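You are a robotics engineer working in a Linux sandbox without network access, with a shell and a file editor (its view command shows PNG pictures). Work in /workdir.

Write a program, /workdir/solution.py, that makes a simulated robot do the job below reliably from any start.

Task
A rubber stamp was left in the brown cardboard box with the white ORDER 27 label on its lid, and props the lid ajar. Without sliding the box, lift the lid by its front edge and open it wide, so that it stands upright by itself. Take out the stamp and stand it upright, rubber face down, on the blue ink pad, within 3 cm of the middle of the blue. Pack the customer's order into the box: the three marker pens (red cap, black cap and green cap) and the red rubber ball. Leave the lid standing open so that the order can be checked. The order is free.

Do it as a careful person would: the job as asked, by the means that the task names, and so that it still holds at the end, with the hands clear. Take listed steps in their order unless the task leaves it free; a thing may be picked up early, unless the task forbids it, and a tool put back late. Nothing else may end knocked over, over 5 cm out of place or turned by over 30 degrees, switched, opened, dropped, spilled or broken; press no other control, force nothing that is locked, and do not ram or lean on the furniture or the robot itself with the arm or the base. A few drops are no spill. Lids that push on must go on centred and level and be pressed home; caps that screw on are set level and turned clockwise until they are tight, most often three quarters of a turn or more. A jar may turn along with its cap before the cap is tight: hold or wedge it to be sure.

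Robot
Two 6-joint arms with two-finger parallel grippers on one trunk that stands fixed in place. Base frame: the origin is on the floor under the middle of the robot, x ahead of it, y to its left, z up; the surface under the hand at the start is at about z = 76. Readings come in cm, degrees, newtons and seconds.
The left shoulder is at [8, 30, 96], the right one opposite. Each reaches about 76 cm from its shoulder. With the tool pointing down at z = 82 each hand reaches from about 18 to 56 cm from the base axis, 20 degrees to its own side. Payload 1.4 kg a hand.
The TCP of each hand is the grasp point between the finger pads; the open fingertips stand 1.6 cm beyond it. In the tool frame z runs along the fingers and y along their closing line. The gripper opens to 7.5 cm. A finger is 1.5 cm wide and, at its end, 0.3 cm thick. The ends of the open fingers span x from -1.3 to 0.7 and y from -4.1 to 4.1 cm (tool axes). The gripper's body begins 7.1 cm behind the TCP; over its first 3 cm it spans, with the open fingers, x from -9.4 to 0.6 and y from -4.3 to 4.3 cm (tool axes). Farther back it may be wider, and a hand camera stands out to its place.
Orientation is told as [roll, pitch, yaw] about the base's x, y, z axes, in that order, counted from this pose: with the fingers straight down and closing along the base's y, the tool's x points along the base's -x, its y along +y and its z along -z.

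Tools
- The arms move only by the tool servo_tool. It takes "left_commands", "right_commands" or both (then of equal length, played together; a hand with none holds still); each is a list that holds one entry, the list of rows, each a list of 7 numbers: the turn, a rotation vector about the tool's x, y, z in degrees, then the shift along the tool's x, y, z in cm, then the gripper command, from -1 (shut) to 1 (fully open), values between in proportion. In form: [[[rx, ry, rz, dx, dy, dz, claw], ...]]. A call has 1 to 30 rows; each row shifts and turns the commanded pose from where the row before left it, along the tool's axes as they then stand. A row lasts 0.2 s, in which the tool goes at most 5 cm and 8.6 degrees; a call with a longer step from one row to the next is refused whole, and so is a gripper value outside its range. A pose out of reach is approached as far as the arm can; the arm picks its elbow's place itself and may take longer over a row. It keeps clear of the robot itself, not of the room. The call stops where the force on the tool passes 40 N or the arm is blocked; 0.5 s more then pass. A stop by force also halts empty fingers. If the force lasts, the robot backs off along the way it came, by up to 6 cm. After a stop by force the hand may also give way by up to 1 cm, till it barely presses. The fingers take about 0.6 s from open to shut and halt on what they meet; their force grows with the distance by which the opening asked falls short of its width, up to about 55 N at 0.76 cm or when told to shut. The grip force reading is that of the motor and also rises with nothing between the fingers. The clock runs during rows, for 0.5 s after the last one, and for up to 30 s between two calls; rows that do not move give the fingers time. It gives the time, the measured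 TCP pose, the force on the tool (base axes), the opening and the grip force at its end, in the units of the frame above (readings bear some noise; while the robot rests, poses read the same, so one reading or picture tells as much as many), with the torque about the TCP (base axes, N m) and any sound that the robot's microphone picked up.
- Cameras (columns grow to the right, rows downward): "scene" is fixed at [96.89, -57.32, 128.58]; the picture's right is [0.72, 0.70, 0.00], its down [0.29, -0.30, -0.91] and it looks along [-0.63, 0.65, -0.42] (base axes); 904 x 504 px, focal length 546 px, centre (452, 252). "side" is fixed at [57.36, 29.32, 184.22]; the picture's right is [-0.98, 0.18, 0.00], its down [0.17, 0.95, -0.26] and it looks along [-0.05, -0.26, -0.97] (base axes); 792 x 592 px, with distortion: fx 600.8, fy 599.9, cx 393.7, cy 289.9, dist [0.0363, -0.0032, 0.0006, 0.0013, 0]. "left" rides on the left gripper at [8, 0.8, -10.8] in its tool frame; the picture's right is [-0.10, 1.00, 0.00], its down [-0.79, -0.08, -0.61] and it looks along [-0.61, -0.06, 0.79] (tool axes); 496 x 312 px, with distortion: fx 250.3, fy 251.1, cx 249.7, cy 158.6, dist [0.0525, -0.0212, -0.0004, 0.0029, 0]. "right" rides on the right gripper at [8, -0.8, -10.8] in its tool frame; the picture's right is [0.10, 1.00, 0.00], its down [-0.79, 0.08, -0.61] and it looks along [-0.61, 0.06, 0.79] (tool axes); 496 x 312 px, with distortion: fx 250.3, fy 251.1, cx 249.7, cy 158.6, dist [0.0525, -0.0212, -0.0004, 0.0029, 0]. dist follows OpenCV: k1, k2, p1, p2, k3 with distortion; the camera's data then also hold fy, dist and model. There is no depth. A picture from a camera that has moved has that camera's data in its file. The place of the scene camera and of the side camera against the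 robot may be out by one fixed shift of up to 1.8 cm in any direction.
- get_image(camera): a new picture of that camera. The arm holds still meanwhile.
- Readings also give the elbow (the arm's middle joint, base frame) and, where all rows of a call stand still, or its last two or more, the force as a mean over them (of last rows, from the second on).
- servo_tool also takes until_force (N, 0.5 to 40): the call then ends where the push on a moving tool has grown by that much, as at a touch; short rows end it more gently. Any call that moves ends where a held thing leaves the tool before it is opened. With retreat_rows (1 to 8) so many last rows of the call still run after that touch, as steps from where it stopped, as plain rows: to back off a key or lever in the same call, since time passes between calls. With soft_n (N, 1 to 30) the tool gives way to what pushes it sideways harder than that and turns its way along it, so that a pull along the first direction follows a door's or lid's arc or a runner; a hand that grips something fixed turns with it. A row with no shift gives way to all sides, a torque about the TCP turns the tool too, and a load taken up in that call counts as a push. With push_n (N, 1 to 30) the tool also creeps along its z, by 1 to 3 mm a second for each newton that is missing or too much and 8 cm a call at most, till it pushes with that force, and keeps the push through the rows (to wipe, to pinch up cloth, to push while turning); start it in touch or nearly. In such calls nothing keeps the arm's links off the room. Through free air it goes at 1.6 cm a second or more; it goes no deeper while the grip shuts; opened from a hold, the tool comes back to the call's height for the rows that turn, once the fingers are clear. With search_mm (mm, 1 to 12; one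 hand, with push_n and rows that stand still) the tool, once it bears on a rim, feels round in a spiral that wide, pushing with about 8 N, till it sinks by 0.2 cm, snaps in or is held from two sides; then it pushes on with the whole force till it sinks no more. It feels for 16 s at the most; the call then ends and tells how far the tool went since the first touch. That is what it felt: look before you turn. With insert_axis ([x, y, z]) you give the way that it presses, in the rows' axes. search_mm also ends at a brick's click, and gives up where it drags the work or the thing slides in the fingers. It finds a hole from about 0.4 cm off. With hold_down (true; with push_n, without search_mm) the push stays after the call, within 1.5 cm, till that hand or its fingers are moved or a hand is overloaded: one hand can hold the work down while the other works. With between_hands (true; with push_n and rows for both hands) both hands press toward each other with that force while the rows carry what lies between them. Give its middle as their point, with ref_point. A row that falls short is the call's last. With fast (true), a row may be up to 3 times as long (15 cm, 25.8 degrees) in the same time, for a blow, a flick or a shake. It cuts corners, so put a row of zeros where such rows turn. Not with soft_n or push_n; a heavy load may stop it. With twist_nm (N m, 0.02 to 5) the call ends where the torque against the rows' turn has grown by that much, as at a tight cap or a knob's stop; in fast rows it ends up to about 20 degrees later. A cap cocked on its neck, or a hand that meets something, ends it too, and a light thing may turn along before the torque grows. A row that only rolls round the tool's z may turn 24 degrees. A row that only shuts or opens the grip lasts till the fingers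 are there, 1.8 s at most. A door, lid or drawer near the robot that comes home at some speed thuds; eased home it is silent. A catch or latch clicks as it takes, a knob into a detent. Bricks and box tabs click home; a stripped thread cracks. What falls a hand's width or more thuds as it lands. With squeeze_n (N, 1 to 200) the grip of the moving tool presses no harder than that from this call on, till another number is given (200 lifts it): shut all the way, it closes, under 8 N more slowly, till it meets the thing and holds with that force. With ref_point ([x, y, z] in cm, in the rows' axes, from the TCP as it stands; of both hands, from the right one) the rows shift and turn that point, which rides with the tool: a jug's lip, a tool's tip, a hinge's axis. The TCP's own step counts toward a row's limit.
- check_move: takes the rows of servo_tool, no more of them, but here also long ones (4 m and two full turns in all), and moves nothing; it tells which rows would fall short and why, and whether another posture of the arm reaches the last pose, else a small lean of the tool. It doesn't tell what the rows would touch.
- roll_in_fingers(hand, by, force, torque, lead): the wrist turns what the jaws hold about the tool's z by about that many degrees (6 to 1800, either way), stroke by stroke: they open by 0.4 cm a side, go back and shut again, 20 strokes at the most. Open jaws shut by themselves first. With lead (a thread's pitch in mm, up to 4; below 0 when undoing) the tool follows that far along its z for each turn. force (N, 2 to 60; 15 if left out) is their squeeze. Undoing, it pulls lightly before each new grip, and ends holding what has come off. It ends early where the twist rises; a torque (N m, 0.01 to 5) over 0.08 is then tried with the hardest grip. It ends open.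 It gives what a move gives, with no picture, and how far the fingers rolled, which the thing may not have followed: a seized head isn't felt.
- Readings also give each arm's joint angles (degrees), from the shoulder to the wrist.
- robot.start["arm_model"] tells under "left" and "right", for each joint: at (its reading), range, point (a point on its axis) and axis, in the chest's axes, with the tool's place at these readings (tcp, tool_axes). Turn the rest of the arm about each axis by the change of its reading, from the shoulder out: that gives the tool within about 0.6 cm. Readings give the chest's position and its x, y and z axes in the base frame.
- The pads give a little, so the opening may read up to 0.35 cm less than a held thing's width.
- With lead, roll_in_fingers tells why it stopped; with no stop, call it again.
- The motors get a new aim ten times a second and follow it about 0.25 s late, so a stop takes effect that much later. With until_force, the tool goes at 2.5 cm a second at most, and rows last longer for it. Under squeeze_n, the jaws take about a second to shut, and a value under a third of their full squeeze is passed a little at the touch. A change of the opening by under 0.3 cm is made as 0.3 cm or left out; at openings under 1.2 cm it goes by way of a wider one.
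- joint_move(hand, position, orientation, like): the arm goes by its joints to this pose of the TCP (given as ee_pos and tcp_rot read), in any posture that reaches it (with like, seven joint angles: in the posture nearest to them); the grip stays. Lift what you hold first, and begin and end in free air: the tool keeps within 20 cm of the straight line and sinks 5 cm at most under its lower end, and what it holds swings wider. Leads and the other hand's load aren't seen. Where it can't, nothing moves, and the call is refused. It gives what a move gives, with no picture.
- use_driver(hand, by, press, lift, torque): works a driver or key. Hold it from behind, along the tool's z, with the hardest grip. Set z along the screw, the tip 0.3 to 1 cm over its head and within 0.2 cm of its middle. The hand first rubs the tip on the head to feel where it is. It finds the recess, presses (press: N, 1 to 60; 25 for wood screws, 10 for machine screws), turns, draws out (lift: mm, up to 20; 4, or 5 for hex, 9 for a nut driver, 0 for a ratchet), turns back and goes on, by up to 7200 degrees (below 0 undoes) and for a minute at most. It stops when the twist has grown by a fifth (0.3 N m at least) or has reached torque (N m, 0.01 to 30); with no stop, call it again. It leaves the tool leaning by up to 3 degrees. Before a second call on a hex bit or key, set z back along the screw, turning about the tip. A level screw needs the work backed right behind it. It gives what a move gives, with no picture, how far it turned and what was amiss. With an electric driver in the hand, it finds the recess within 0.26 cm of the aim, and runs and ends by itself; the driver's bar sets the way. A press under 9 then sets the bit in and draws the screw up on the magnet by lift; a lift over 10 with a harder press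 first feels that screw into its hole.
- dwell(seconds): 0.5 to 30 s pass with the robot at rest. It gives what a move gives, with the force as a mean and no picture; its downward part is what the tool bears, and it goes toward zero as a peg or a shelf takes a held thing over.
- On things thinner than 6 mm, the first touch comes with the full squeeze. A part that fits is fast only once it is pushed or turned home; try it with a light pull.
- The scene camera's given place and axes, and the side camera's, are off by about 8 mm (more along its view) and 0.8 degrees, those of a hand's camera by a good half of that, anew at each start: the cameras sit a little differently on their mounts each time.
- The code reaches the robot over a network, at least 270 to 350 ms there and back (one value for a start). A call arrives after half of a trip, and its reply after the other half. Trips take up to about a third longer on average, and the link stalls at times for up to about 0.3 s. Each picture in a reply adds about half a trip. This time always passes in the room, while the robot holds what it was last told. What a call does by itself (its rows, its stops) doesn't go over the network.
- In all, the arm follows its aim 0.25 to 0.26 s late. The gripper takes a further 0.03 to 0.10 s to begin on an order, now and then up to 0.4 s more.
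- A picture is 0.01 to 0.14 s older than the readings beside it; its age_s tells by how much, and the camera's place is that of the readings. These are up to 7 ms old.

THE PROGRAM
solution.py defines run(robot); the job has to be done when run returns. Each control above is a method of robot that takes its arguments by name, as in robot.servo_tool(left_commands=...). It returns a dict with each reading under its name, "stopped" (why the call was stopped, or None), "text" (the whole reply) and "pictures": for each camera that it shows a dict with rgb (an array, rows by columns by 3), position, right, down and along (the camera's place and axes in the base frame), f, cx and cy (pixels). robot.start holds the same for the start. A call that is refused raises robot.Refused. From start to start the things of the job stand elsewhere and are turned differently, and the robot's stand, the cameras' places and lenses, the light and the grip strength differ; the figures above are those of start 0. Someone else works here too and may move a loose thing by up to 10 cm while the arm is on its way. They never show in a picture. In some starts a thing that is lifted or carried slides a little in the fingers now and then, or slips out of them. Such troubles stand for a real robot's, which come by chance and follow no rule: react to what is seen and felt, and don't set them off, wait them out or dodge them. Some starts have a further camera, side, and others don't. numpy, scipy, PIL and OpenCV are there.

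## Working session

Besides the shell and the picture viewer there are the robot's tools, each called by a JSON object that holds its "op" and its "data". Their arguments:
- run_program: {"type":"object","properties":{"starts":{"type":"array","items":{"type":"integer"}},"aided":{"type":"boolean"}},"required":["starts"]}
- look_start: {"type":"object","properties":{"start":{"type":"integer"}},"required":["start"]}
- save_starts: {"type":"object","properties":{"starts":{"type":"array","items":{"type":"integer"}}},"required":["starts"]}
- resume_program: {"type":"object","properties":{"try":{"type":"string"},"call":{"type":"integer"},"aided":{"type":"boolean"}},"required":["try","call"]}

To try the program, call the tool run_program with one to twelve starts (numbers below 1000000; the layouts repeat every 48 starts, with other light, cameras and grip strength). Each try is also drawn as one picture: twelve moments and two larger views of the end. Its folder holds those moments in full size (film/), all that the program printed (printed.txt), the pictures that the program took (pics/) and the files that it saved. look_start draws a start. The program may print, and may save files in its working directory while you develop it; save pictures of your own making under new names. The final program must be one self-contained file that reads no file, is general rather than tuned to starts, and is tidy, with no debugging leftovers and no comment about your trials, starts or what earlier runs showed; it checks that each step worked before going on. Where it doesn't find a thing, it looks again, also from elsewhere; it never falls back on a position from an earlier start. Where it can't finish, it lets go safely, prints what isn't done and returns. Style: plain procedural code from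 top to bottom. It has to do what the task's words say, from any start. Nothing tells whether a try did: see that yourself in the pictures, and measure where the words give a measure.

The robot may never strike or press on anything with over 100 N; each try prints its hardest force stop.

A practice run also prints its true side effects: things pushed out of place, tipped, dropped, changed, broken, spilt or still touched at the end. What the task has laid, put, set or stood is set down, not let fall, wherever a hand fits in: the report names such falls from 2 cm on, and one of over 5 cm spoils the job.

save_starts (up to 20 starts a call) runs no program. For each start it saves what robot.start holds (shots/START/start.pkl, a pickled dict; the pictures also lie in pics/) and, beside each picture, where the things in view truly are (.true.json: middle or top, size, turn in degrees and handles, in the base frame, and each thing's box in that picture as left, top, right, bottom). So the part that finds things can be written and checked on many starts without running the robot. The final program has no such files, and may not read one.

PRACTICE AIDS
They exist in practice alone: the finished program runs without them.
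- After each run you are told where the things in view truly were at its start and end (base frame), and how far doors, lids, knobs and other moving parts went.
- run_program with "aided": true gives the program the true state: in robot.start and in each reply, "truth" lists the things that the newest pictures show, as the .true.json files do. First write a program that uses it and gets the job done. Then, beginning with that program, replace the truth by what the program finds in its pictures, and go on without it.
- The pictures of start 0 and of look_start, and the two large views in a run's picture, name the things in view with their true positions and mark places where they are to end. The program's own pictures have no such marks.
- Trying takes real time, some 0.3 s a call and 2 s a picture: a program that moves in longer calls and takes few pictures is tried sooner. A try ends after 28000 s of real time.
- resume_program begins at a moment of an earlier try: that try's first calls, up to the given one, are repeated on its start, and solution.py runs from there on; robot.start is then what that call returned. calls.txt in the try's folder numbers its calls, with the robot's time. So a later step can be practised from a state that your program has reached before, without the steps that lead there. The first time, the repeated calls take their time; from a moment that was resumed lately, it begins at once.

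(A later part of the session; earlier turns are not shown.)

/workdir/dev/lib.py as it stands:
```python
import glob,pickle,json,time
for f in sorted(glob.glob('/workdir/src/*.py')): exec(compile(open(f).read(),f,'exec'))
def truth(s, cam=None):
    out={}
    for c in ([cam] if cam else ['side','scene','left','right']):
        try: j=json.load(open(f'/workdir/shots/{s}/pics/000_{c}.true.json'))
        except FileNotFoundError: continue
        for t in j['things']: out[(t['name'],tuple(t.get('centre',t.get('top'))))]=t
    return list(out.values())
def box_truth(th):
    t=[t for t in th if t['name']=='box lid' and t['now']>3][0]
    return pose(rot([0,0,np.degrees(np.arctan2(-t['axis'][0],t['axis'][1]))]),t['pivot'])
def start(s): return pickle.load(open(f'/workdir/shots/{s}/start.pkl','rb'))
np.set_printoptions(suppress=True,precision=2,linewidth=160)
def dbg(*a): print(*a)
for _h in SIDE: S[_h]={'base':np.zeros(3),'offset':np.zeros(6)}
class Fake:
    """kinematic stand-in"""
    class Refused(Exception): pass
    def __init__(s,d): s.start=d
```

```bash
cd /workdir; ls runs/023_start151/pics/*.png | sed 's/.*\///' | tr '\n' ' '; cat dev/t15.py; cat runs/023_start151/pics/109_left.json
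```

```text
000_left.png 000_right.png 000_scene.png 000_side.png 001_scene.png 002_side.png 008_left.png 010_left.png 013_left.png 015_left.png 018_left.png 020_left.png 024_right.png 027_right.png 029_right.png 032_right.png 034_right.png 037_right.png 040_scene.png 041_side.png 044_side.png 045_scene.png 049_right.png 051_right.png 055_right.png 067_right.png 068_scene.png 069_side.png 073_left.png 077_right.png 079_right.png 085_left.png 087_left.png 090_left.png 095_left.png 099_left.png 109_left.png 112_left.png 116_right.png 118_right.png 120_right.png 126_right.png 128_right.png 131_right.png 132_side.png 141_right.png 144_left.png 148_right.png 150_right.png 152_right.png 158_right.png 160_right.png 161_side.png 172_right.png 175_right.png 178_right.png 180_right.png 186_right.png 188_right.png 189_side.png 199_right.png 201_right.png 203_right.png 205_right.png 208_right.png 210_right.png 212_right.png 214_right.png 217_right.png 218_side.png 221_left.png 223_left.png 227_right.png 229_right.png 231_right.png 233_right.png 235_right.png 238_right.png 239_scene.png 240_side.png # t15.py run:name:calls ... : overlay of estimate after this look (green) and the one before (magenta)
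exec(open('/workdir/dev/replay.py').read())
import sys
ims=[]
def dbg(*a): S['v']=a[3][2]
for arg in sys.argv[1:]:
  run,name,calls=arg.split(':'); R=Run(run); name=name.replace('_',' ')
  for n in [n for n in sorted(R.states) if any(int(a.split("-")[0])<=n<=int(a.split("-")[-1]) for a in calls.split(','))]:
    c=R.cam(n); T0=S['things'].get(name); S['v']=''
    T=find(c,name,T0[:3,3],2.5,.4)
    if T is None: T=find(c,name,T0[:3,3],13,.7)
    ims.append(zoom(c,[outline_px(c,SHAPES[name],x) for x in (T if T is not None else T0,T0)],T0[:3,3],6 if name=='ball' else 9,t=f"{n} {S['v']} {'' if T is not None else 'NONE'}"))
sheet(ims,4)
{"position": [32.18, 35.55, 108.27], "right": [0.7904, 0.327, 0.5181], "down": [0.1465, -0.922, 0.3583], "along": [0.5949, -0.2074, -0.7766], "f": 250.3, "cx": 249.7, "cy": 158.6, "fy": 251.1, "dist": [0.0525, -0.0212, -0.0004, 0.0029, 0], "model": "radial", "age_s": 0.03}
```

View /workdir/runs/023_start151/film.png

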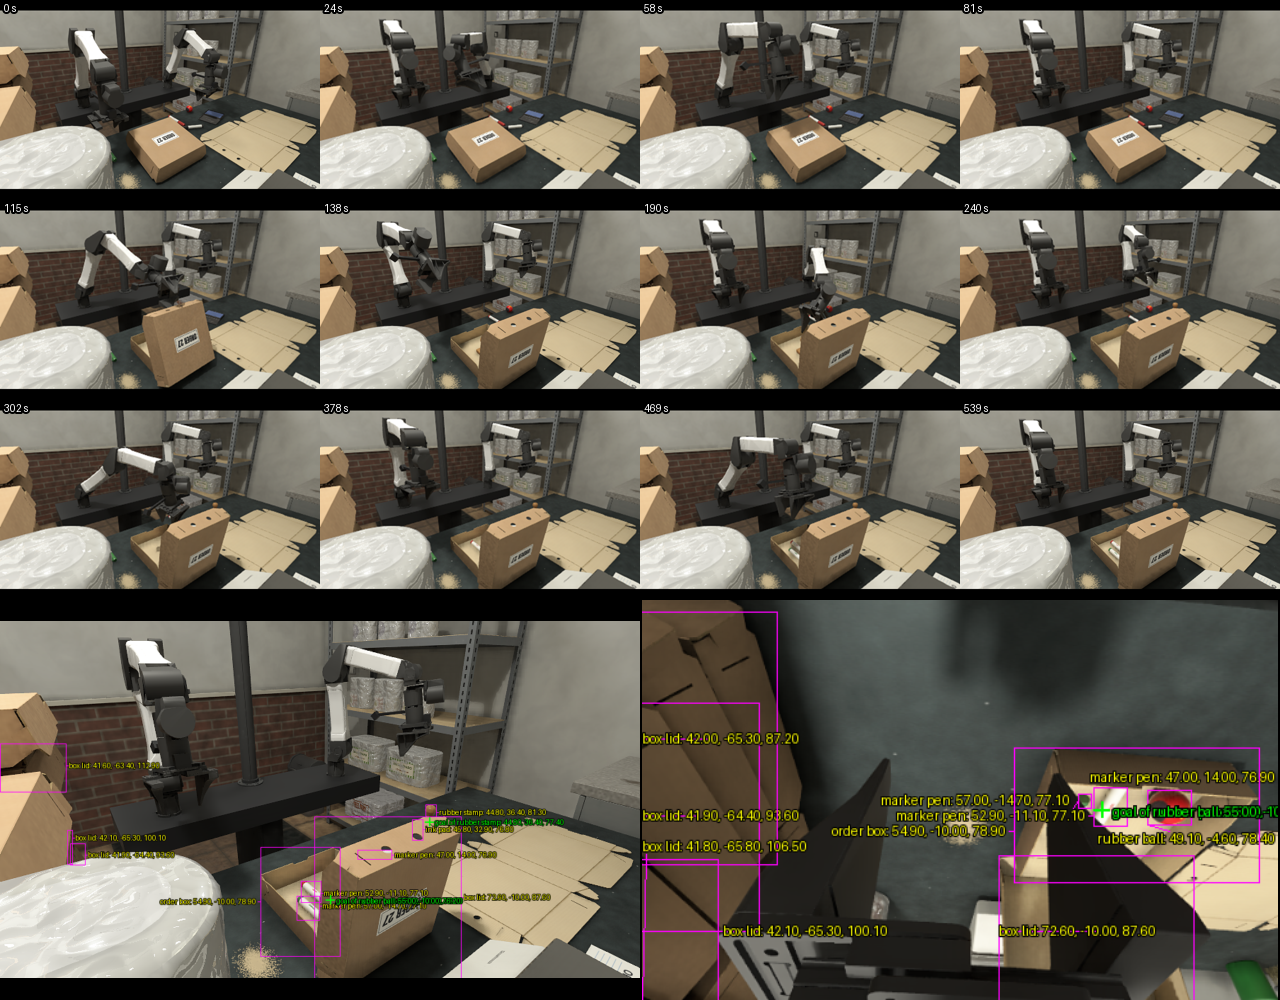

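```bash
cd /workdir; cat > dev/pics.py <<'E'
import sys,cv2,glob,numpy as np
run=sys.argv[1]; ims=[]
for n in sys.argv[2].split(','):
    f=glob.glob(f'/workdir/runs/{run}/pics/{int(n):03d}_*.png')[0]
    im=cv2.imread(f); im=cv2.resize(im,(496,312)); cv2.putText(im,f.split('/')[-1][:-4],(4,16),0,0.55,(0,255,255),2); ims.append(im)
c=int(sys.argv[3]) if len(sys.argv)>3 else 3
while len(ims)%c: ims.append(ims[0]*0)
cv2.imwrite('/workdir/dev/m.png',np.vstack([np.hstack(ims[i:i+c]) for i in range(0,len(ims),c)]))
E
python dev/pics.py 023_start151 172,175,178,180,199,201,203,205,208,227,229,231,233,235,238
```

```text
(no output)
```

View /workdir/dev/m.png

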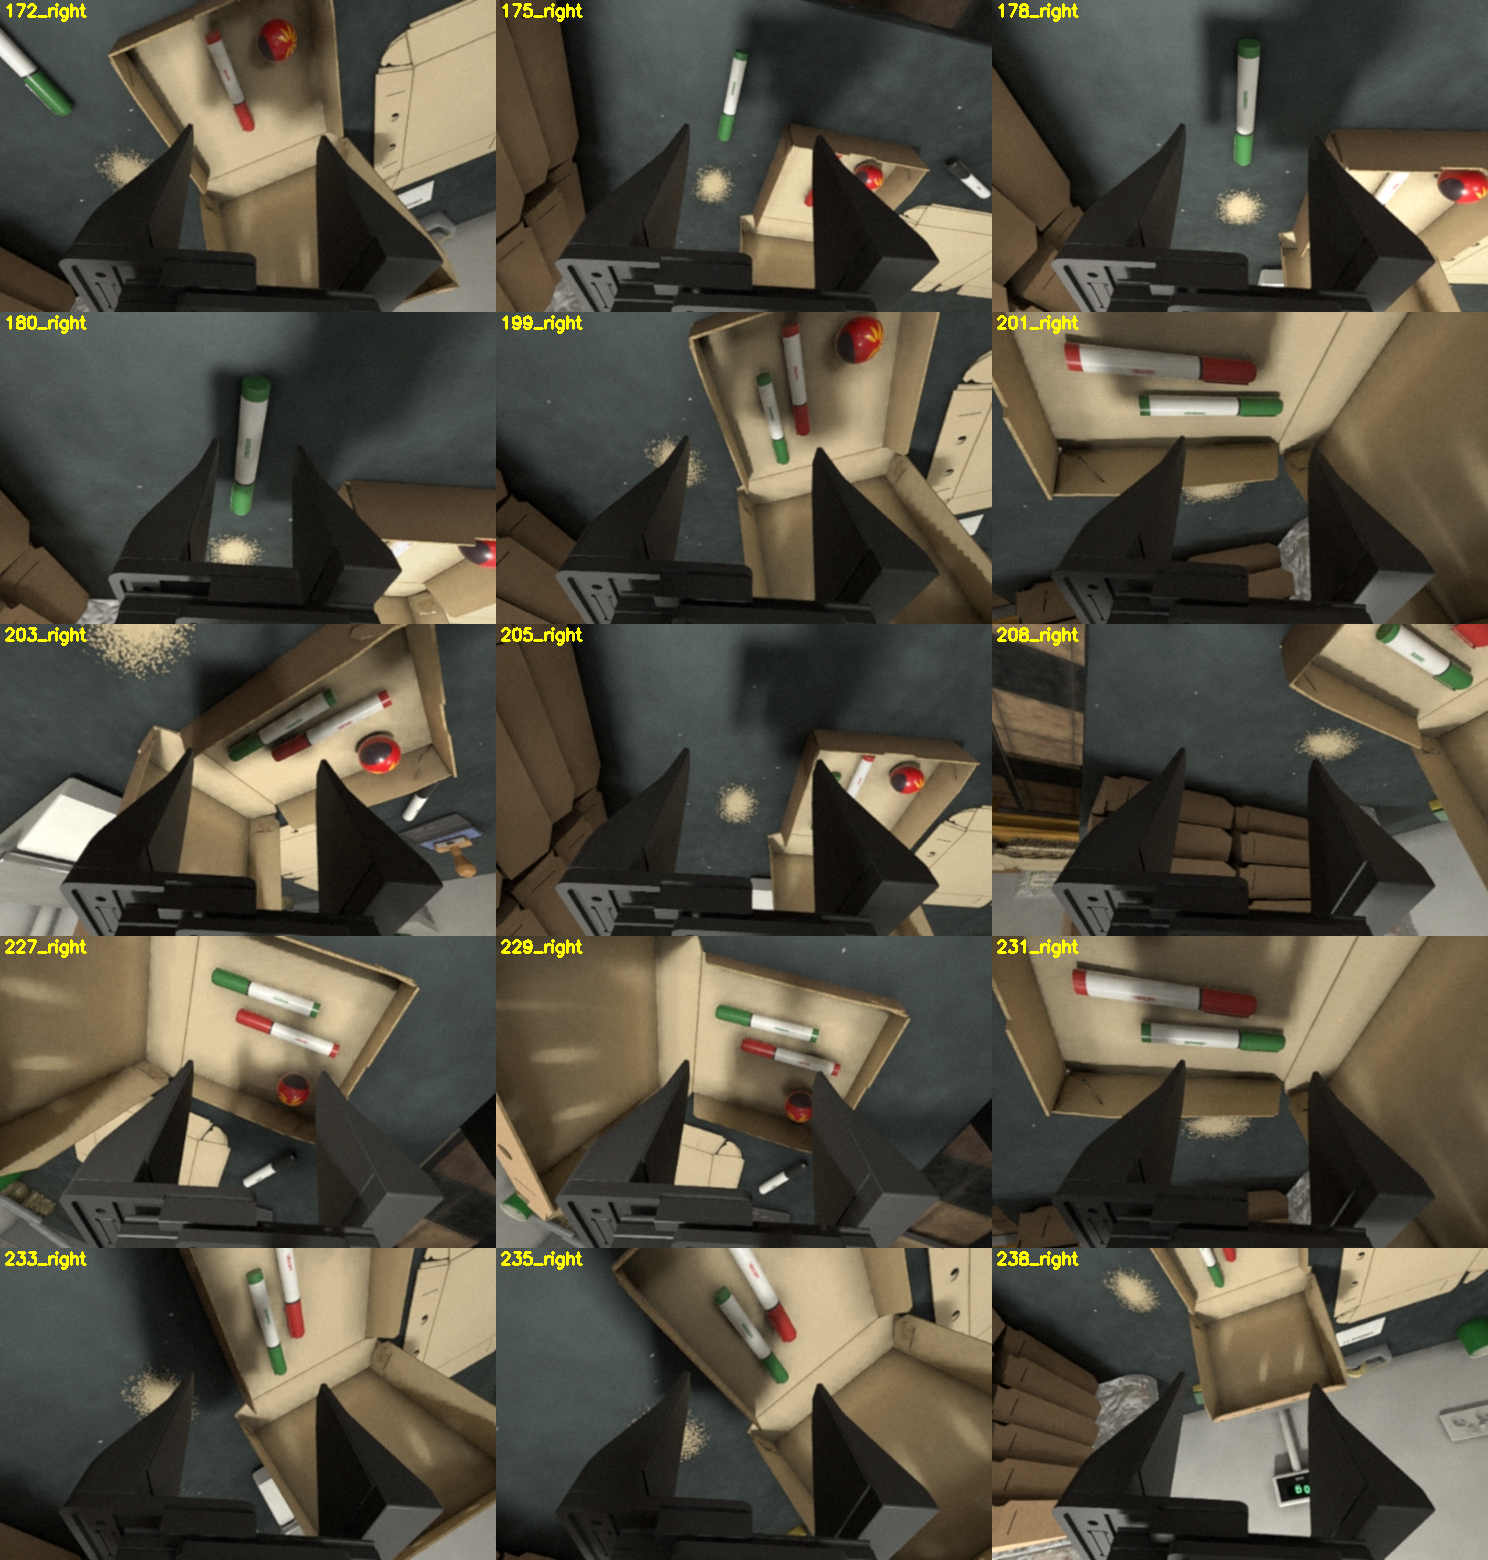

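```bash
cd /workdir; cp solution.py dev/solution_023.py; cat dev/build.sh; sh dev/build.sh; cat dev/replay.py; python dev/pics.py 023_start151 210,212,214,217,218,221,223,044,045
```

```text
cd /workdir; cat src/*.py dev/hooks.py > solution.py; python3 -m py_compile solution.py && rm -rf __pycache__
"""Replay a logged run through the current code: servo calls are skipped, pictures come in order."""
exec(open('/workdir/dev/lib.py').read())
def load(run):
    import glob
    return pickle.load(open(sorted(glob.glob(f'/workdir/runs/{run}*'),key=len)[0]+'/log.pkl','rb'))
def cams_of(st,L):
    """(call number, name, picture, reply before)"""
    rep=st; out=[]
    for i,(n,k,o) in enumerate(L):
        if n=='get_image': out.append((i+1,k['camera'],o['pictures'][k['camera']],rep,o.get('truth')))
        elif 'left_ee_pos' in o: rep=o
    return out
def draw(cam,P,T=None,col=(0,255,0),im=None,s=1):
    if im is None: im=cv2.resize(cam['rgb'][:,:,::-1].clip(0,255).astype(np.uint8),None,fx=s,fy=s,interpolation=cv2.INTER_CUBIC)
    for u in project(cam,P,T): cv2.circle(im,(int(round((u[0]+.5)*s-.5)),int(round((u[1]+.5)*s-.5))),1,col,-1)
    return im
def sheet(ims,cols,name='m',w=None):
    if w: ims=[cv2.resize(i,(w,int(w*i.shape[0]/i.shape[1])),interpolation=cv2.INTER_AREA) for i in ims]
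    h=max(i.shape[0] for i in ims); w=max(i.shape[1] for i in ims); o=[]
    for i in ims:
        c=np.zeros((h,w,3),np.uint8); c[:i.shape[0],:i.shape[1]]=i; o.append(c)
    while len(o)%cols: o.append(o[0]*0)
    cv2.imwrite(f'/workdir/dev/{name}.png',np.vstack([np.hstack(o[i:i+cols]) for i in range(0,len(o),cols)]))
def label(im,t): cv2.putText(im,str(t),(3,14),0,.5,(0,255,255),1); return im
class Run:
    def __init__(s,run):
        import glob
        s.dir=sorted(glob.glob(f'/workdir/runs/{run}*'),key=len)[0]; s.st,s.L=pickle.load(open(s.dir+'/log.pkl','rb')); s.states=pickle.load(open(s.dir+'/states.pkl','rb'))
        s.pics={c[0]:c for c in cams_of(s.st,s.L)}; s.start=int(s.dir.split('start')[-1]); s.lens={h:camera(s.st['pictures'][h]) for h in SIDE}
    def cam(s,n):
        S.clear(); S.update(pickle.loads(s.states[n])); _,name,pic,rep,s.truth=s.pics[n]; S['reply']=rep
        for h in SIDE: S[h]['lens']=s.lens[h]
        S.setdefault('brush',.5); S['misses']=dict.fromkeys(SHAPES,0)
        if 'casts' not in S:
            if not hasattr(s,'casts'):
                s.casts=S['casts']={}
                if S['box'] is None: S['box']=pickle.loads(s.states[sorted(s.states)[16]])['box']
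                keep=dict(S); S.update(pickle.loads(s.states[sorted(s.states)[16]])); [S[h].update(lens=s.lens[h]) for h in SIDE]
                for m in sorted(s.states)[:16]:
                    c=seen_through(*s.pics[m][1:3]); note_cast(c,c['T'],S['box'])
                S.update(keep)
            S['casts']=s.casts
        return seen_through(name,pic)
def rerun(run):
    """Rebuild states.pkl of an older run by feeding it its logged replies."""
    import glob,os
    d=sorted(glob.glob(f'/workdir/runs/{run}*'),key=len)[0]; st,L=load(run); g={}
    exec(open(d+'/solution.py').read().split('# ---- development only')[0]+open('/workdir/dev/hooks.py').read(),g)
    class R:
        start=st; Refused=Exception; i=0
        def __getattr__(s,n):
            def f(**k): s.i+=1; return L[s.i-1][2]
            return f
    os.chdir(d); g['run'](R())
def outline_px(cam,shape,T):
    rows,origin=shape['outline'],cam['T'][:3,3]
    centre, axis, radius, turn, bulge, one, two, weights = np.split(rows, [3, 6, 7, 8, 9, 12, 15], axis=1)
    sight=unit(centre-apply(inv(T),origin[None])); side=unit(np.cross(axis,sight)); out=np.cos(turn)*side+np.sin(turn)*np.cross(sight,side)
    counts=(sight*one).sum(-1)*(sight*two).sum(-1)<=0
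    return apply(T,centre+radius*out+bulge*np.cross(axis,side))[counts]
def zoom(cam,P,centre,cm=7,size=320,t=''):
    c=project(cam,centre[None])[0]; d=np.linalg.norm(centre-cam['T'][:3,3]); h=cm*cam['K'][0,0]/d; s=size/2/h
    M=np.array([[s,0,size/2-s*c[0]],[0,s,size/2-s*c[1]]]); im=cv2.warpAffine(cam['rgb'][:,:,::-1].clip(0,255).astype(np.uint8),M,(size,size),flags=cv2.INTER_CUBIC)
    for Q,col in zip(P,((0,255,0),(255,0,255),(255,255,0))):
        for u in project(cam,Q): cv2.circle(im,tuple(int(round(v)) for v in M@[u[0],u[1],1]),1,col,-1)
    return label(im,t)
```

{"op": "run_program", "data": {"starts": [151,152], "aided": true}}

```text
start 151: the program ran to its end; ended at 534 s after 208 calls; force stops 0; side effects: none; picture: runs/024_start151/film.png
truly, at the start (base frame, cm): box lid middle [55.3, -10.0, 82.3], turned to 7.7 degrees (shut 0.0, open 98.0); ink pad top [44.8, 36.4, 77.4], turned -164.0 degrees; marker pen middle [37.0, 12.0, 76.9], turned 0.0 degrees; marker pen middle [47.0, 14.0, 76.9], turned -115.0 degrees; marker pen middle [41.0, -30.0, 76.9], turned 0.0 degrees; rubber ball middle [31.8, 27.6, 78.2], turned 1.0 degrees; ink pad middle [45.8, 32.9, 76.8], turned -164.0 degrees; lid right flap middle [57.8, 25.9, 76.1], turned to 0.0 degrees (shut 73.0, open 0.0); lid right flap middle [58.3, 25.4, 76.3], turned to 0.0 degrees (shut 73.0, open 0.0); lid right back tab middle [58.4, 40.2, 76.3], turned to 0.0 degrees (shut 88.0, open 0.0); order box middle [54.9, -10.0, 78.9], turned 0.0 degrees; lid right corner tab middle [57.7, 12.3, 76.1], turned to 0.0 degrees (shut 85.0, open 0.0); lid right corner tab middle [58.3, 11.8, 76.3], turned to 0.0 degrees (shut 85.0, open 0.0); tray right flap middle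 [59.0, 56.0, 76.3], turned to -0.0 degrees (shut 90.0, open 0.0); box lid middle [41.9, -64.4, 93.6], turned to -0.0 degrees (shut 0.0, open 98.0); tray right flap middle [58.8, 56.5, 76.1], turned to 0.0 degrees (shut 90.0, open 0.0)
truly, at the end (base frame, cm): box lid middle [72.5, -10.0, 87.6], turned to 96.3 degrees (shut 0.0, open 98.0); rubber stamp middle [44.8, 36.5, 81.3], turned 14.0 degrees; ink pad top [44.8, 36.4, 77.4], turned -164.0 degrees; marker pen middle [52.8, -11.4, 77.1], turned 1.0 degrees; order box tray top [54.9, -10.0, 76.2], turned 0.0 degrees; marker pen middle [52.5, -14.9, 77.1], turned -178.0 degrees; marker pen middle [56.8, -8.2, 77.1], turned 4.0 degrees; rubber ball middle [51.9, -5.1, 78.4], turned 4.0 degrees; ink pad middle [45.8, 32.9, 76.8], turned -164.0 degrees; box lid middle [41.9, -64.4, 93.6], turned to -0.0 degrees (shut 0.0, open 98.0); box lid middle [42.1, -65.3, 100.1], turned to -0.0 degrees (shut 0.0, open 98.0); box lid middle [42.0, -65.3, 87.2], turned to -0.0 degrees (shut 0.0, open 98.0); box lid middle [41.6, -63.4, 112.9], turned to -0.0 degrees (shut 0.0, open 98.0); box lid middle [41.8, -65.8, 106.5], turned to -0.0 degrees (shut 0.0, open 98.0); order box middle [54.9, -10.0, 78.9], turned 0.0 degrees; lid right back tab middle [58.1, 40.7, 76.1], turned to 0.0 degrees (shut 88.0, open 0.0)
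truly, parts that move: box lid turns from 0 (shut) to 98 (open) degrees: 7.7 at the start, 7.7 to 96.9 on the way, 96.3 at the end; lid right flap turns from 73 (shut) to 0 (open) degrees: 0 at the start, 0 to 0 on the way, 0 at the end; lid right flap turns from 73 (shut) to 0 (open) degrees: 0 at the start, 0 to 0 on the way, 0 at the end; lid right back tab turns from 88 (shut) to 0 (open) degrees: 0 at the start, 0 to 0 on the way, 0 at the end; lid right corner tab turns from 85 (shut) to 0 (open) degrees: 0 at the start, 0 to 0 on the way, 0 at the end; lid right corner tab turns from 85 (shut) to 0 (open) degrees: 0 at the start, 0 to 0 on the way, 0 at the end; tray right flap turns from 90 (shut) to 0 (open) degrees: -0 at the start, -0 to -0 on the way, -0 at the end; box lid turns from 0 (shut) to 98 (open) degrees: -0 at the start, -0 to -0 on the way, -0 at the end
The lid stands open, the stamp is on the pad and the order is packed.

start 152: the program ran to its end; ended at 614 s after 230 calls; force stops 0; side effects: none; picture: runs/024_start152/film.png
truly, at the start (base frame, cm): box lid middle [65.3, -5.0, 82.3], turned to 7.7 degrees (shut 0.0, open 98.0); ink pad top [44.9, 48.0, 77.4], turned -154.0 degrees; marker pen middle [47.0, 17.0, 76.9], turned 0.0 degrees; marker pen middle [57.0, 19.0, 76.9], turned -115.0 degrees; marker pen middle [51.0, -25.0, 76.9], turned 0.0 degrees; rubber ball middle [49.8, 31.3, 78.2], turned 162.0 degrees; ink pad middle [46.5, 44.8, 76.8], turned -154.0 degrees; lid right flap middle [67.8, 30.9, 76.1], turned to 0.0 degrees (shut 73.0, open 0.0); lid right flap middle [68.3, 30.4, 76.3], turned to 0.0 degrees (shut 73.0, open 0.0); box lid middle [51.9, -59.4, 93.6], turned to -0.0 degrees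 (shut 0.0, open 98.0); box lid middle [52.0, -60.3, 87.2], turned to -0.0 degrees (shut 0.0, open 98.0); box lid middle [52.2, -59.6, 80.8], turned to -0.0 degrees (shut 0.0, open 98.0); lid right corner tab middle [67.7, 17.3, 76.1], turned to 0.0 degrees (shut 85.0, open 0.0); lid right corner tab middle [68.3, 16.8, 76.3], turned to 0.0 degrees (shut 85.0, open 0.0); takeaway box middle [51.8, -59.6, 78.9], turned 176.0 degrees; box lid middle [52.1, -60.3, 100.1], turned to -0.0 degrees (shut 0.0, open 98.0)
truly, at the end (base frame, cm): box lid middle [82.3, -5.0, 87.7], turned to 95.0 degrees (shut 0.0, open 98.0); rubber stamp middle [45.0, 47.9, 81.3], turned 10.0 degrees; ink pad top [44.9, 48.0, 77.4], turned -154.0 degrees; marker pen middle [65.6, -6.6, 77.1], turned -1.0 degrees; order box tray top [65.0, -5.1, 76.2], turned 0.0 degrees; marker pen middle [62.9, -2.5, 77.1], turned 179.0 degrees; marker pen middle [63.1, -10.1, 77.1], turned 1.0 degrees; rubber ball middle [65.2, 2.0, 78.4], turned 125.0 degrees; ink pad middle [46.5, 44.8, 76.8], turned -154.0 degrees; box lid middle [51.9, -59.4, 93.6], turned to -0.0 degrees (shut 0.0, open 98.0); box lid middle [52.1, -60.3, 100.1], turned to -0.0 degrees (shut 0.0, open 98.0); takeaway box middle [51.7, -60.3, 98.2], turned 176.0 degrees; box lid middle [52.0, -60.3, 87.2], turned to -0.0 degrees (shut 0.0, open 98.0); takeaway box middle [51.3, -58.4, 111.1], turned 176.0 degrees; box lid middle [51.8, -60.8, 106.5], turned to -0.0 degrees (shut 0.0, open 98.0); takeaway box middle [51.5, -60.8, 104.6], turned 177.0 degrees
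truly, parts that move: box lid turns from 0 (shut) to 98 (open) degrees: 7.7 at the start, 7.7 to 95.4 on the way, 95 at the end; lid right flap turns from 73 (shut) to 0 (open) degrees: 0 at the start, 0 to 0 on the way, 0 at the end; lid right flap turns from 73 (shut) to 0 (open) degrees: 0 at the start, 0 to 0 on the way, 0 at the end; box lid turns from 0 (shut) to 98 (open) degrees: -0 at the start, -0 to -0 on the way, -0 at the end; box lid turns from 0 (shut) to 98 (open) degrees: -0 at the start, -0 to -0 on the way, -0 at the end; box lid turns from 0 (shut) to 98 (open) degrees: -0 at the start, -0 to -0 on the way, -0 at the end; lid right corner tab turns from 85 (shut) to 0 (open) degrees: 0 at the start, 0 to 0 on the way, 0 at the end; lid right corner tab turns from 85 (shut) to 0 (open) degrees: 0 at the start, 0 to 0 on the way, 0 at the end
The lid stands open, the stamp is on the pad and the order is packed.
```

```bash
cd /workdir; cat src/c_cam.py; sed -n 1,200p src/e_calib.py; head -5 runs/023_start151/calls.txt | cut -c1-300; cat dev/hooks.py
```

```text
# ---------------------------------------------------------------- pictures

def camera(picture):
    R = Rotation.from_matrix(np.array([picture['right'], picture['down'], picture['along']], float).T).as_matrix()
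    K = np.array([[picture['f'], 0, picture['cx']], [0, picture.get('fy', picture['f']), picture['cy']], [0, 0, 1.0]])
    rgb = np.asarray(picture['rgb'])[..., :3].astype(np.float32)
    return {'T': pose(R, picture['position']), 'K': K, 'dist': np.array(picture.get('dist', np.zeros(5)), float),
            'rgb': cv2.GaussianBlur(rgb, (0, 0), 0.6), 'hidden': np.zeros(rgb.shape[:2], bool), 'hand': None}


def project(cam, P, T=None):
    """Pixels of points; T stands in for the camera's own pose."""
    Q = apply(inv(cam['T'] if T is None else T), P)
    depth = np.maximum(Q[..., 2], 1e-3)
    x, y = Q[..., 0] / depth, Q[..., 1] / depth
    k1, k2, p1, p2, k3 = cam['dist']
    r2 = np.minimum(x * x + y * y, 2.0)
    gain = 1 + r2 * (k1 + r2 * (k2 + r2 * k3))
    near = x * x + y * y < 2.0
    u = x * gain + near * (2 * p1 * x * y + p2 * (r2 + 2 * x * x))
    v = y * gain + near * (p1 * (r2 + 2 * y * y) + 2 * p2 * x * y)
    K = cam['K']
    return np.clip(np.stack([K[0, 0] * u + K[0, 2], K[1, 1] * v + K[1, 2]], -1), -5000, 5000)


def in_view(cam, uv, margin=3):
    """Which pixels lie inside the picture and are not covered by the gripper."""
    h, w = cam['hidden'].shape
    u, v = np.round(uv[..., 0]).astype(int), np.round(uv[..., 1]).astype(int)
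    inside = (u >= margin) & (u < w - margin) & (v >= margin) & (v < h - margin)
    return inside & ~cam['hidden'][v.clip(0, h - 1), u.clip(0, w - 1)]


def sample(image, uv):
    at = [uv[..., 1], uv[..., 0]]
    if image.ndim == 2:
        return map_coordinates(image, at, order=1, mode='nearest')
    return np.stack([map_coordinates(image[..., k], at, order=1, mode='nearest') for k in range(image.shape[2])], -1)


def top_view(cam, z, centre, half, cell):
    """The picture redrawn on a level plane: colours, where they are valid, and the place of each cell."""
    steps = np.arange(-half, half + cell / 2, cell)
    P = np.stack(np.broadcast_arrays(centre[0] + steps[:, None], centre[1] + steps[None, :], z), -1)
    uv = project(cam, P)
    flat = uv.astype(np.float32)
    return cv2.remap(cam['rgb'], flat[..., 0], flat[..., 1], cv2.INTER_LINEAR), in_view(cam, uv, 1), P


def warmth(rgb):
    return (rgb[..., 0] - rgb[..., 2]) / (rgb.sum(-1) + 30)


def wire(segments, spacing):
    """Points, directions and outward normals along (start, end, normal) segments."""
    P, D, N = [], [], []
    for a, b, normal in segments:
        a, b = np.array(a, float), np.array(b, float)
        n = max(1, int(np.linalg.norm(b - a) / spacing))
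        P.append(a + (b - a) * (np.arange(n)[:, None] + 0.5) / n)
        D.append(np.tile(unit(b - a), (n, 1)))
        N.append(np.tile(unit(normal), (n, 1)))
    return np.vstack(P), np.vstack(D), np.vstack(N)


def match_edges(cam, image, T, P, D, reach, least=4.0):
    """Across each model edge point, the strongest edge within reach pixels: found, pixel, normal."""
    uv = project(cam, P, T)
    along = unit(project(cam, P + 0.1 * D, T) - uv)
    normal = along[:, ::-1] * [1, -1]
    offsets = np.arange(-reach - 0.5, reach + 0.51, 0.25)
    Q = uv[:, None] + normal[:, None] * offsets[:, None]
    profile = sum(sample(image, Q + along[:, None] * e) for e in (-1.5, 0, 1.5)).reshape(len(P), len(offsets), -1) / 3
    strength = np.linalg.norm(profile[:, 4:] - profile[:, :-4], axis=-1)
    offsets = offsets[2:-2]
    peak = (strength[:, 1:-1] >= strength[:, 2:]) & (strength[:, 1:-1] >= strength[:, :-2])
    best = 1 + (peak * strength[:, 1:-1] * np.exp(-0.5 * (offsets[1:-1] / reach) ** 2)).argmax(1)
    rows = np.arange(len(P))
    hit = uv + normal * offsets[best][:, None]
    return peak[rows, best - 1] & (strength[rows, best] > least) & in_view(cam, hit), hit, normal


# ---------------------------------------------------------------- calibrating cameras and arms on the box

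MOUNT_SPREAD = np.array([0.35] * 3 + [0.35] * 3)
OFFSET_USUAL = np.array([0.0, 0.5, 0.0, 0.5, 0.0, 0.0])
OFFSET_SPREAD = np.array([0.8, 0.7, 0.7, 3.5, 2.0, 2.5])
BASE_SPREAD = {'right': [0.2, 0.1, 0.1], 'left': [1.5, 0.6, 0.3]}
FIXED_SPREAD = np.array([0.45] * 3 + [1.0] * 3)
VIEW_NOISE = np.array([0.2] * 3 + [0.12] * 3)
CARD_TINT = (0.15, 0.0, -0.2)


def finger_wire():
    """Outline of the open fingers as their camera sees it, in the tool frame."""
    segments = []
    for k in (-1, 1):
        def at(x, y, z):
            return [x, k * (OPEN / 2 + y), z]
        segments += [(at(0.62, 0.22, 1.3), at(0.52, 0.71, -0.9), UP), (at(0.52, 0.86, -1.5), at(0.65, 2.22, -5.1), UP),
                     (at(-0.7, 0, 1.2), at(-4.19, 0.2, -2.6), UP)] + [(at(0.3, 0, 1.69), at(0.3, 0.3, 1.69), UP)] * 3
    return wire(segments, 0.42)[:2]


def fit_mount(hand):
    """How the camera sits on its gripper, from the fingers in the mean of the pictures taken so far."""
    arm = S[hand]
    cam = dict(arm['lens'], T=arm['seat'])
    image = 60 * np.log(np.mean(arm['pictures'], 0) + 20)
    grey = cv2.GaussianBlur(image.mean(-1), (0, 0), 1.2)
    gx, gy = (cv2.Sobel(grey, cv2.CV_32F, i, 1 - i) / 8 for i in (1, 0))
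    P, D = finger_wire()
    d = unit(project(cam, P + 0.1 * D) - project(cam, P))
    shifts = np.stack(np.meshgrid(*[np.arange(-1, 1.01, 0.1)] * 2, np.arange(-1.35, 1.36, 0.15)), -1).reshape(-1, 3)
    uv = project(cam, P, cam['T'] @ pose(np.eye(3), shifts))
    score = np.minimum(np.abs(sample(gx, uv) * d[:, 1] - sample(gy, uv) * d[:, 0]), 4).sum(1)
    x = np.r_[0, 0, 0, shifts[score.argmax()]]
    for reach in (3, 2, 1.5):
        ok, hit, normal = match_edges(cam, image, cam['T'] @ twist(x), P, D, reach, 2)
        x, _, H = solve(lambda x: ((project(cam, P, cam['T'] @ twist(x)) - hit) * normal).sum(1) * ok / 0.8,
                        x, MOUNT_SPREAD, 1.2, 2)
    arm['mount'] = x
    arm['fingers'] = x, np.linalg.cholesky(H + np.diag(MOUNT_SPREAD ** -2)).T


def eye(hand):
    """The hand camera's pose in the tool frame."""
    return S[hand]['seat'] @ twist(S[hand]['mount'])


def gripper_mask(hand, opening):
    cam = dict(S[hand]['lens'], T=eye(hand))
    mask = np.zeros(cam['hidden'].shape, np.uint8)
    outline = np.array([(-7, 0, -6), (-0.4, 0, 1.7), (0.7, 0.1, 1.7), (0.55, 0.8, -1.2), (0.7, 2.35, -5.4),
                        (0.7, 2.35, -6.6), (-6, 2.35, -9)])
    w = opening / 2 + 2.35
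    shapes = [(outline + [0, opening / 2, 0]) * [1, k, 1] for k in (-1, 1)]
    shapes.append([(0.7, -max(w, 4), -6.3), (0.7, max(w, 4), -6.3), (0.7, 5, -8.5), (0.7, -5, -8.5)])
    for shape in shapes:
        cv2.fillPoly(mask, [np.round(project(cam, shape)).astype(np.int32)], 1)
    return cv2.dilate(mask, cv2.getStructuringElement(cv2.MORPH_ELLIPSE, (9, 9))) > 0


def seen_through(name, picture):
    """A picture with the best known pose of its camera."""
    cam = camera(picture)
    cam['name'], cam['given'] = name, cam['T']
    if name in SIDE:
        cam['hand'], cam['q'] = name, joints(name, shifted(cam['T'], S[name]['base']) @ inv(S[name]['seat']))
        cam['hidden'] = gripper_mask(name, width(name))
    cam['T'] = true_camera(cam)
    return cam


def true_camera(cam):
    if cam['hand']:
        return tool_at(cam['hand'], cam['q'] + S[cam['hand']]['offset']) @ eye(cam['hand'])
    return cam['given'] @ twist(S['fixed'][cam['name']])


def look(name):
    return seen_through(name, call('get_image', camera=name)['pictures'][name])


def note_cast(cam, T, B):
    """Measure a camera's colour cast on the label and on the card round it."""
    grid = np.array(list(itertools.product(np.linspace(-1, 1, 12), np.linspace(-1, 1, 20), [0])))
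    casts = []
    for P, tint, darkest in ((grid * [2.1, 5, 0], (0, 0, 0), 60), (10 * grid[np.abs(grid[:, 0]) > 0.4], CARD_TINT, 0)):
        uv = project(cam, apply(B @ hinge(LID_AJAR), LABEL_MIDDLE + P), T)
        L = np.log(sample(cam['rgb'], uv)[in_view(cam, uv)] + 12)
        if len(L) > 20:
            L = np.median(L[L[:, 1] >= np.percentile(L[:, 1], darkest)], 0)
            casts.append(L - L[1] - tint)
    if len(casts) == 2:
        S['casts'].setdefault(cam['name'], []).append(np.mean(casts, 0))


def note_view(cam, fit, B):
    """Keep a fitted picture of the box as a measurement of its camera against the box."""
    note_cast(cam, fit['T'], B)
    spread = np.linalg.inv(fit['info'] / 3 + 1e-3 * np.eye(6)) + np.diag(VIEW_NOISE ** 2) * bool(cam['hand'])
    S['views'].append((cam, inv(fit['T']) @ B, np.linalg.cholesky(np.linalg.inv(spread)).T))


def adjust():
    """Solve all views together for the box's place and the errors of arms and cameras; returns each view's misfit."""
    names, B = list(S['fixed']), S['box']

    def residual(x):
        S['box'] = level(B[0, 3] + x[0], B[1, 3] + x[1], yaw_of(B) + x[2], TABLE + 0.1 + x[3])
        out = []
        for hand, part in zip(SIDE, x[4:34].reshape(2, 15).copy()):
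            arm = S[hand]
            arm['offset'], arm['base'], arm['mount'] = part[:6] + OFFSET_USUAL, part[6:9], part[9:]
            out.append(arm['fingers'][1] @ (arm['mount'] - arm['fingers'][0]))
        S['fixed'] = dict(zip(names, x[34:].reshape(-1, 6).copy()))
        out += [W @ untwist(G @ inv(S['box']) @ true_camera(cam)) for cam, G, W in S['views']]
        return np.concatenate(out)
    x = np.concatenate([np.zeros(4)] + [np.r_[S[h]['offset'] - OFFSET_USUAL, S[h]['base'], S[h]['mount']] for h in SIDE]
                       + [S['fixed'][name] for name in names])
    spread = np.concatenate([[30, 30, 30, 0.05]] + [np.r_[OFFSET_SPREAD, BASE_SPREAD[h], [9] * 6] for h in SIDE]
                            + [FIXED_SPREAD] * len(names))
    _, r, _ = solve(residual, x, spread, 2.5, 3)
    return np.linalg.norm(r[12:].reshape(-1, 6), axis=1)


def viewpoints(hand, target, points, distances, tilts=(0, 70), count=6000):
    """Reachable, clear tool poses whose camera looks at the target, with the share of the points each one shows."""
    towards = target - arm_root(hand)
    heading = np.degrees(np.arctan2(towards[1], towards[0])) + PICK.uniform(-55, 55, count)
    R = tool_axes(heading, PICK.uniform(*tilts, count), PICK.uniform(-110, 110, count))
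    sight = unit(np.c_[PICK.uniform(-0.12, 0.12, count), PICK.uniform(-0.36, -0.1, count), np.ones(count)])
    T = pose(R, target - (R @ apply(eye(hand), sight * PICK.uniform(*distances, (count, 1)))[..., None])[..., 0])
    T = T[(slack(hand, T) > 6) & (T[:, 2, 3] < TABLE + 36)]
    if len(T):
        T = T[clearance(hand, T, OPEN, scene_blocks() + robot_blocks(hand)) > 5]
    if not len(T):
        return T, np.zeros(0)
    cam = dict(S[hand]['lens'], hidden=gripper_mask(hand, OPEN))
    return T, in_view(cam, project(cam, points, T @ eye(hand))).mean(1)


def calibrate(hand, wanted=6):
    """Look at the box from several postures, as different as can be, and adjust after each."""
    model, taken, good = box_wire(), [], 0
    for _ in range(wanted + 5):
        B = S['box']
        middle = apply(B, [-14, 0, 7])
        far = max(0.0, np.linalg.norm((middle - arm_root(hand))[:2]) - 62)
        T, shown = viewpoints(hand, middle, apply(B, model[0]), (26 + far / 2, 38 + far))
        if not len(T) or good >= wanted:
            break
        q = joints(hand, T)
        steep = unit((T @ eye(hand))[:, :3, 3] - middle) @ (B @ hinge(LID_AJAR))[:3, 2]
        scale = [1, 1, 1, 1, 1, 0.6]
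        novelty = np.min([np.linalg.norm((q - t) * scale, axis=1) for t in taken], 0) if taken else -np.abs(q[:, 5]) / 5
        best = np.argmax(np.minimum(novelty, 55) + 150 * np.minimum(shown, 0.92) + 150 * np.minimum(steep, 0.45)
                         - np.abs(q - read_joints(hand)).max(1) / 12)
        taken.append(q[best])
        travel(hand, T[best])
        cam = look(hand)
        S[hand]['pictures'].append(cam['rgb'])
        fit = fit_box(cam, B, model, *((10, 4) if good == 0 else (4, 2)))
        if not box_fits(fit):
            fit, B = spot_box(cam)
        if fit:
            note_view(cam, fit, B)
            fit_mount(hand)
            misfit = adjust()
            dbg('view', hand, fit['count'], round(fit['share'], 2), misfit.round(1))
            if good >= 2 and misfit.max() > 6:
                del S['views'][misfit.argmax()]
                adjust()
            good = sum(kept['hand'] == hand for kept, _, _ in S['views'])
    dbg(hand, S[hand]['offset'], S[hand]['base'], S[hand]['mount'], S['box'][:3, 3], yaw_of(S['box']))
    if good < 3:
        raise Trouble('the %s hand camera does not make out the box' % hand)


def find_box():
    """Find the box in the fixed cameras, failing that by looking round with the hand cameras."""
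    def pictures():
        yield from map(look, list(S['fixed']))
        if not S['views']:
            park_both()
            yield from map(look, list(S['fixed']))
        for swing, hand in itertools.product((25, 0, -25), SIDE):
            if not S['views']:
                travel(hand, tool_at(hand, [-SIDE[hand] * swing, 0, 90, 60, 0, 0]))
                yield look(hand)
                park(hand)
    for cam in pictures():
        fit, B = spot_box(cam)
        if fit:
            S['box'] = B
            note_view(cam, fit, B)
            adjust()
    if not S['views']:
        raise Trouble('the box with the label is not to be seen')


1 0.4 s get_image
2 2.9 s get_image
3 8.4 s servo_tool
4 10.7 s servo_tool
5 15.6 s servo_tool


# ---- development only
import pickle as _pk, traceback as _tb, time as _tm
_LOG = []; _OUT = []; _CAMS = []
np.set_printoptions(suppress=True, precision=2, linewidth=200)
def dbg(*a):
    _OUT.append('[%d %.0fs] ' % (len(_LOG), S['reply']['time']) + ' '.join(str(round(x, 2) if isinstance(x, float) else x) for x in a).replace('np.float64', '').replace('np.int64', '').replace('array', '').replace(',  ', ' ').replace(', ', ' '))
class _Rec:
    def __init__(s, r): s.r = r; s.start = r.start; s.Refused = r.Refused
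    def __getattr__(s, n):
        def call(**k):
            out = getattr(s.r, n)(**k)
            _LOG.append((n, k, dict(out)))
            if out.get('stopped'): dbg('STOPPED', out['stopped'])
            for l in out['text'].split('\n'):
                if 'sound' in l.lower() or 'heard' in l.lower(): dbg('SOUND', l)
            return out
        return call
def _state():
    o = {k: v for k, v in S.items() if k not in ('robot', 'views', 'reply')}
    for h in SIDE: o[h] = {k: v for k, v in S[h].items() if k not in ('pictures', 'lens')}
    return _pk.dumps(o)
_look = look
def look(name):
    cam = _look(name); _CAMS.append((len(_LOG), _state())); return cam
_run = run
def run(robot):
    t = _tm.process_time()
    try: _run(_Rec(robot))
    except Exception:
        _OUT.append(_tb.format_exc()); print(_tb.format_exc()[-600:])
    _OUT.append('cpu %.0f' % (_tm.process_time() - t))
    open('out.txt', 'w').write('\n'.join(_OUT) + '\n')
    _pk.dump((dict(robot.start), _LOG), open('log.pkl', 'wb'))
    _pk.dump(dict(_CAMS), open('states.pkl', 'wb'))
```

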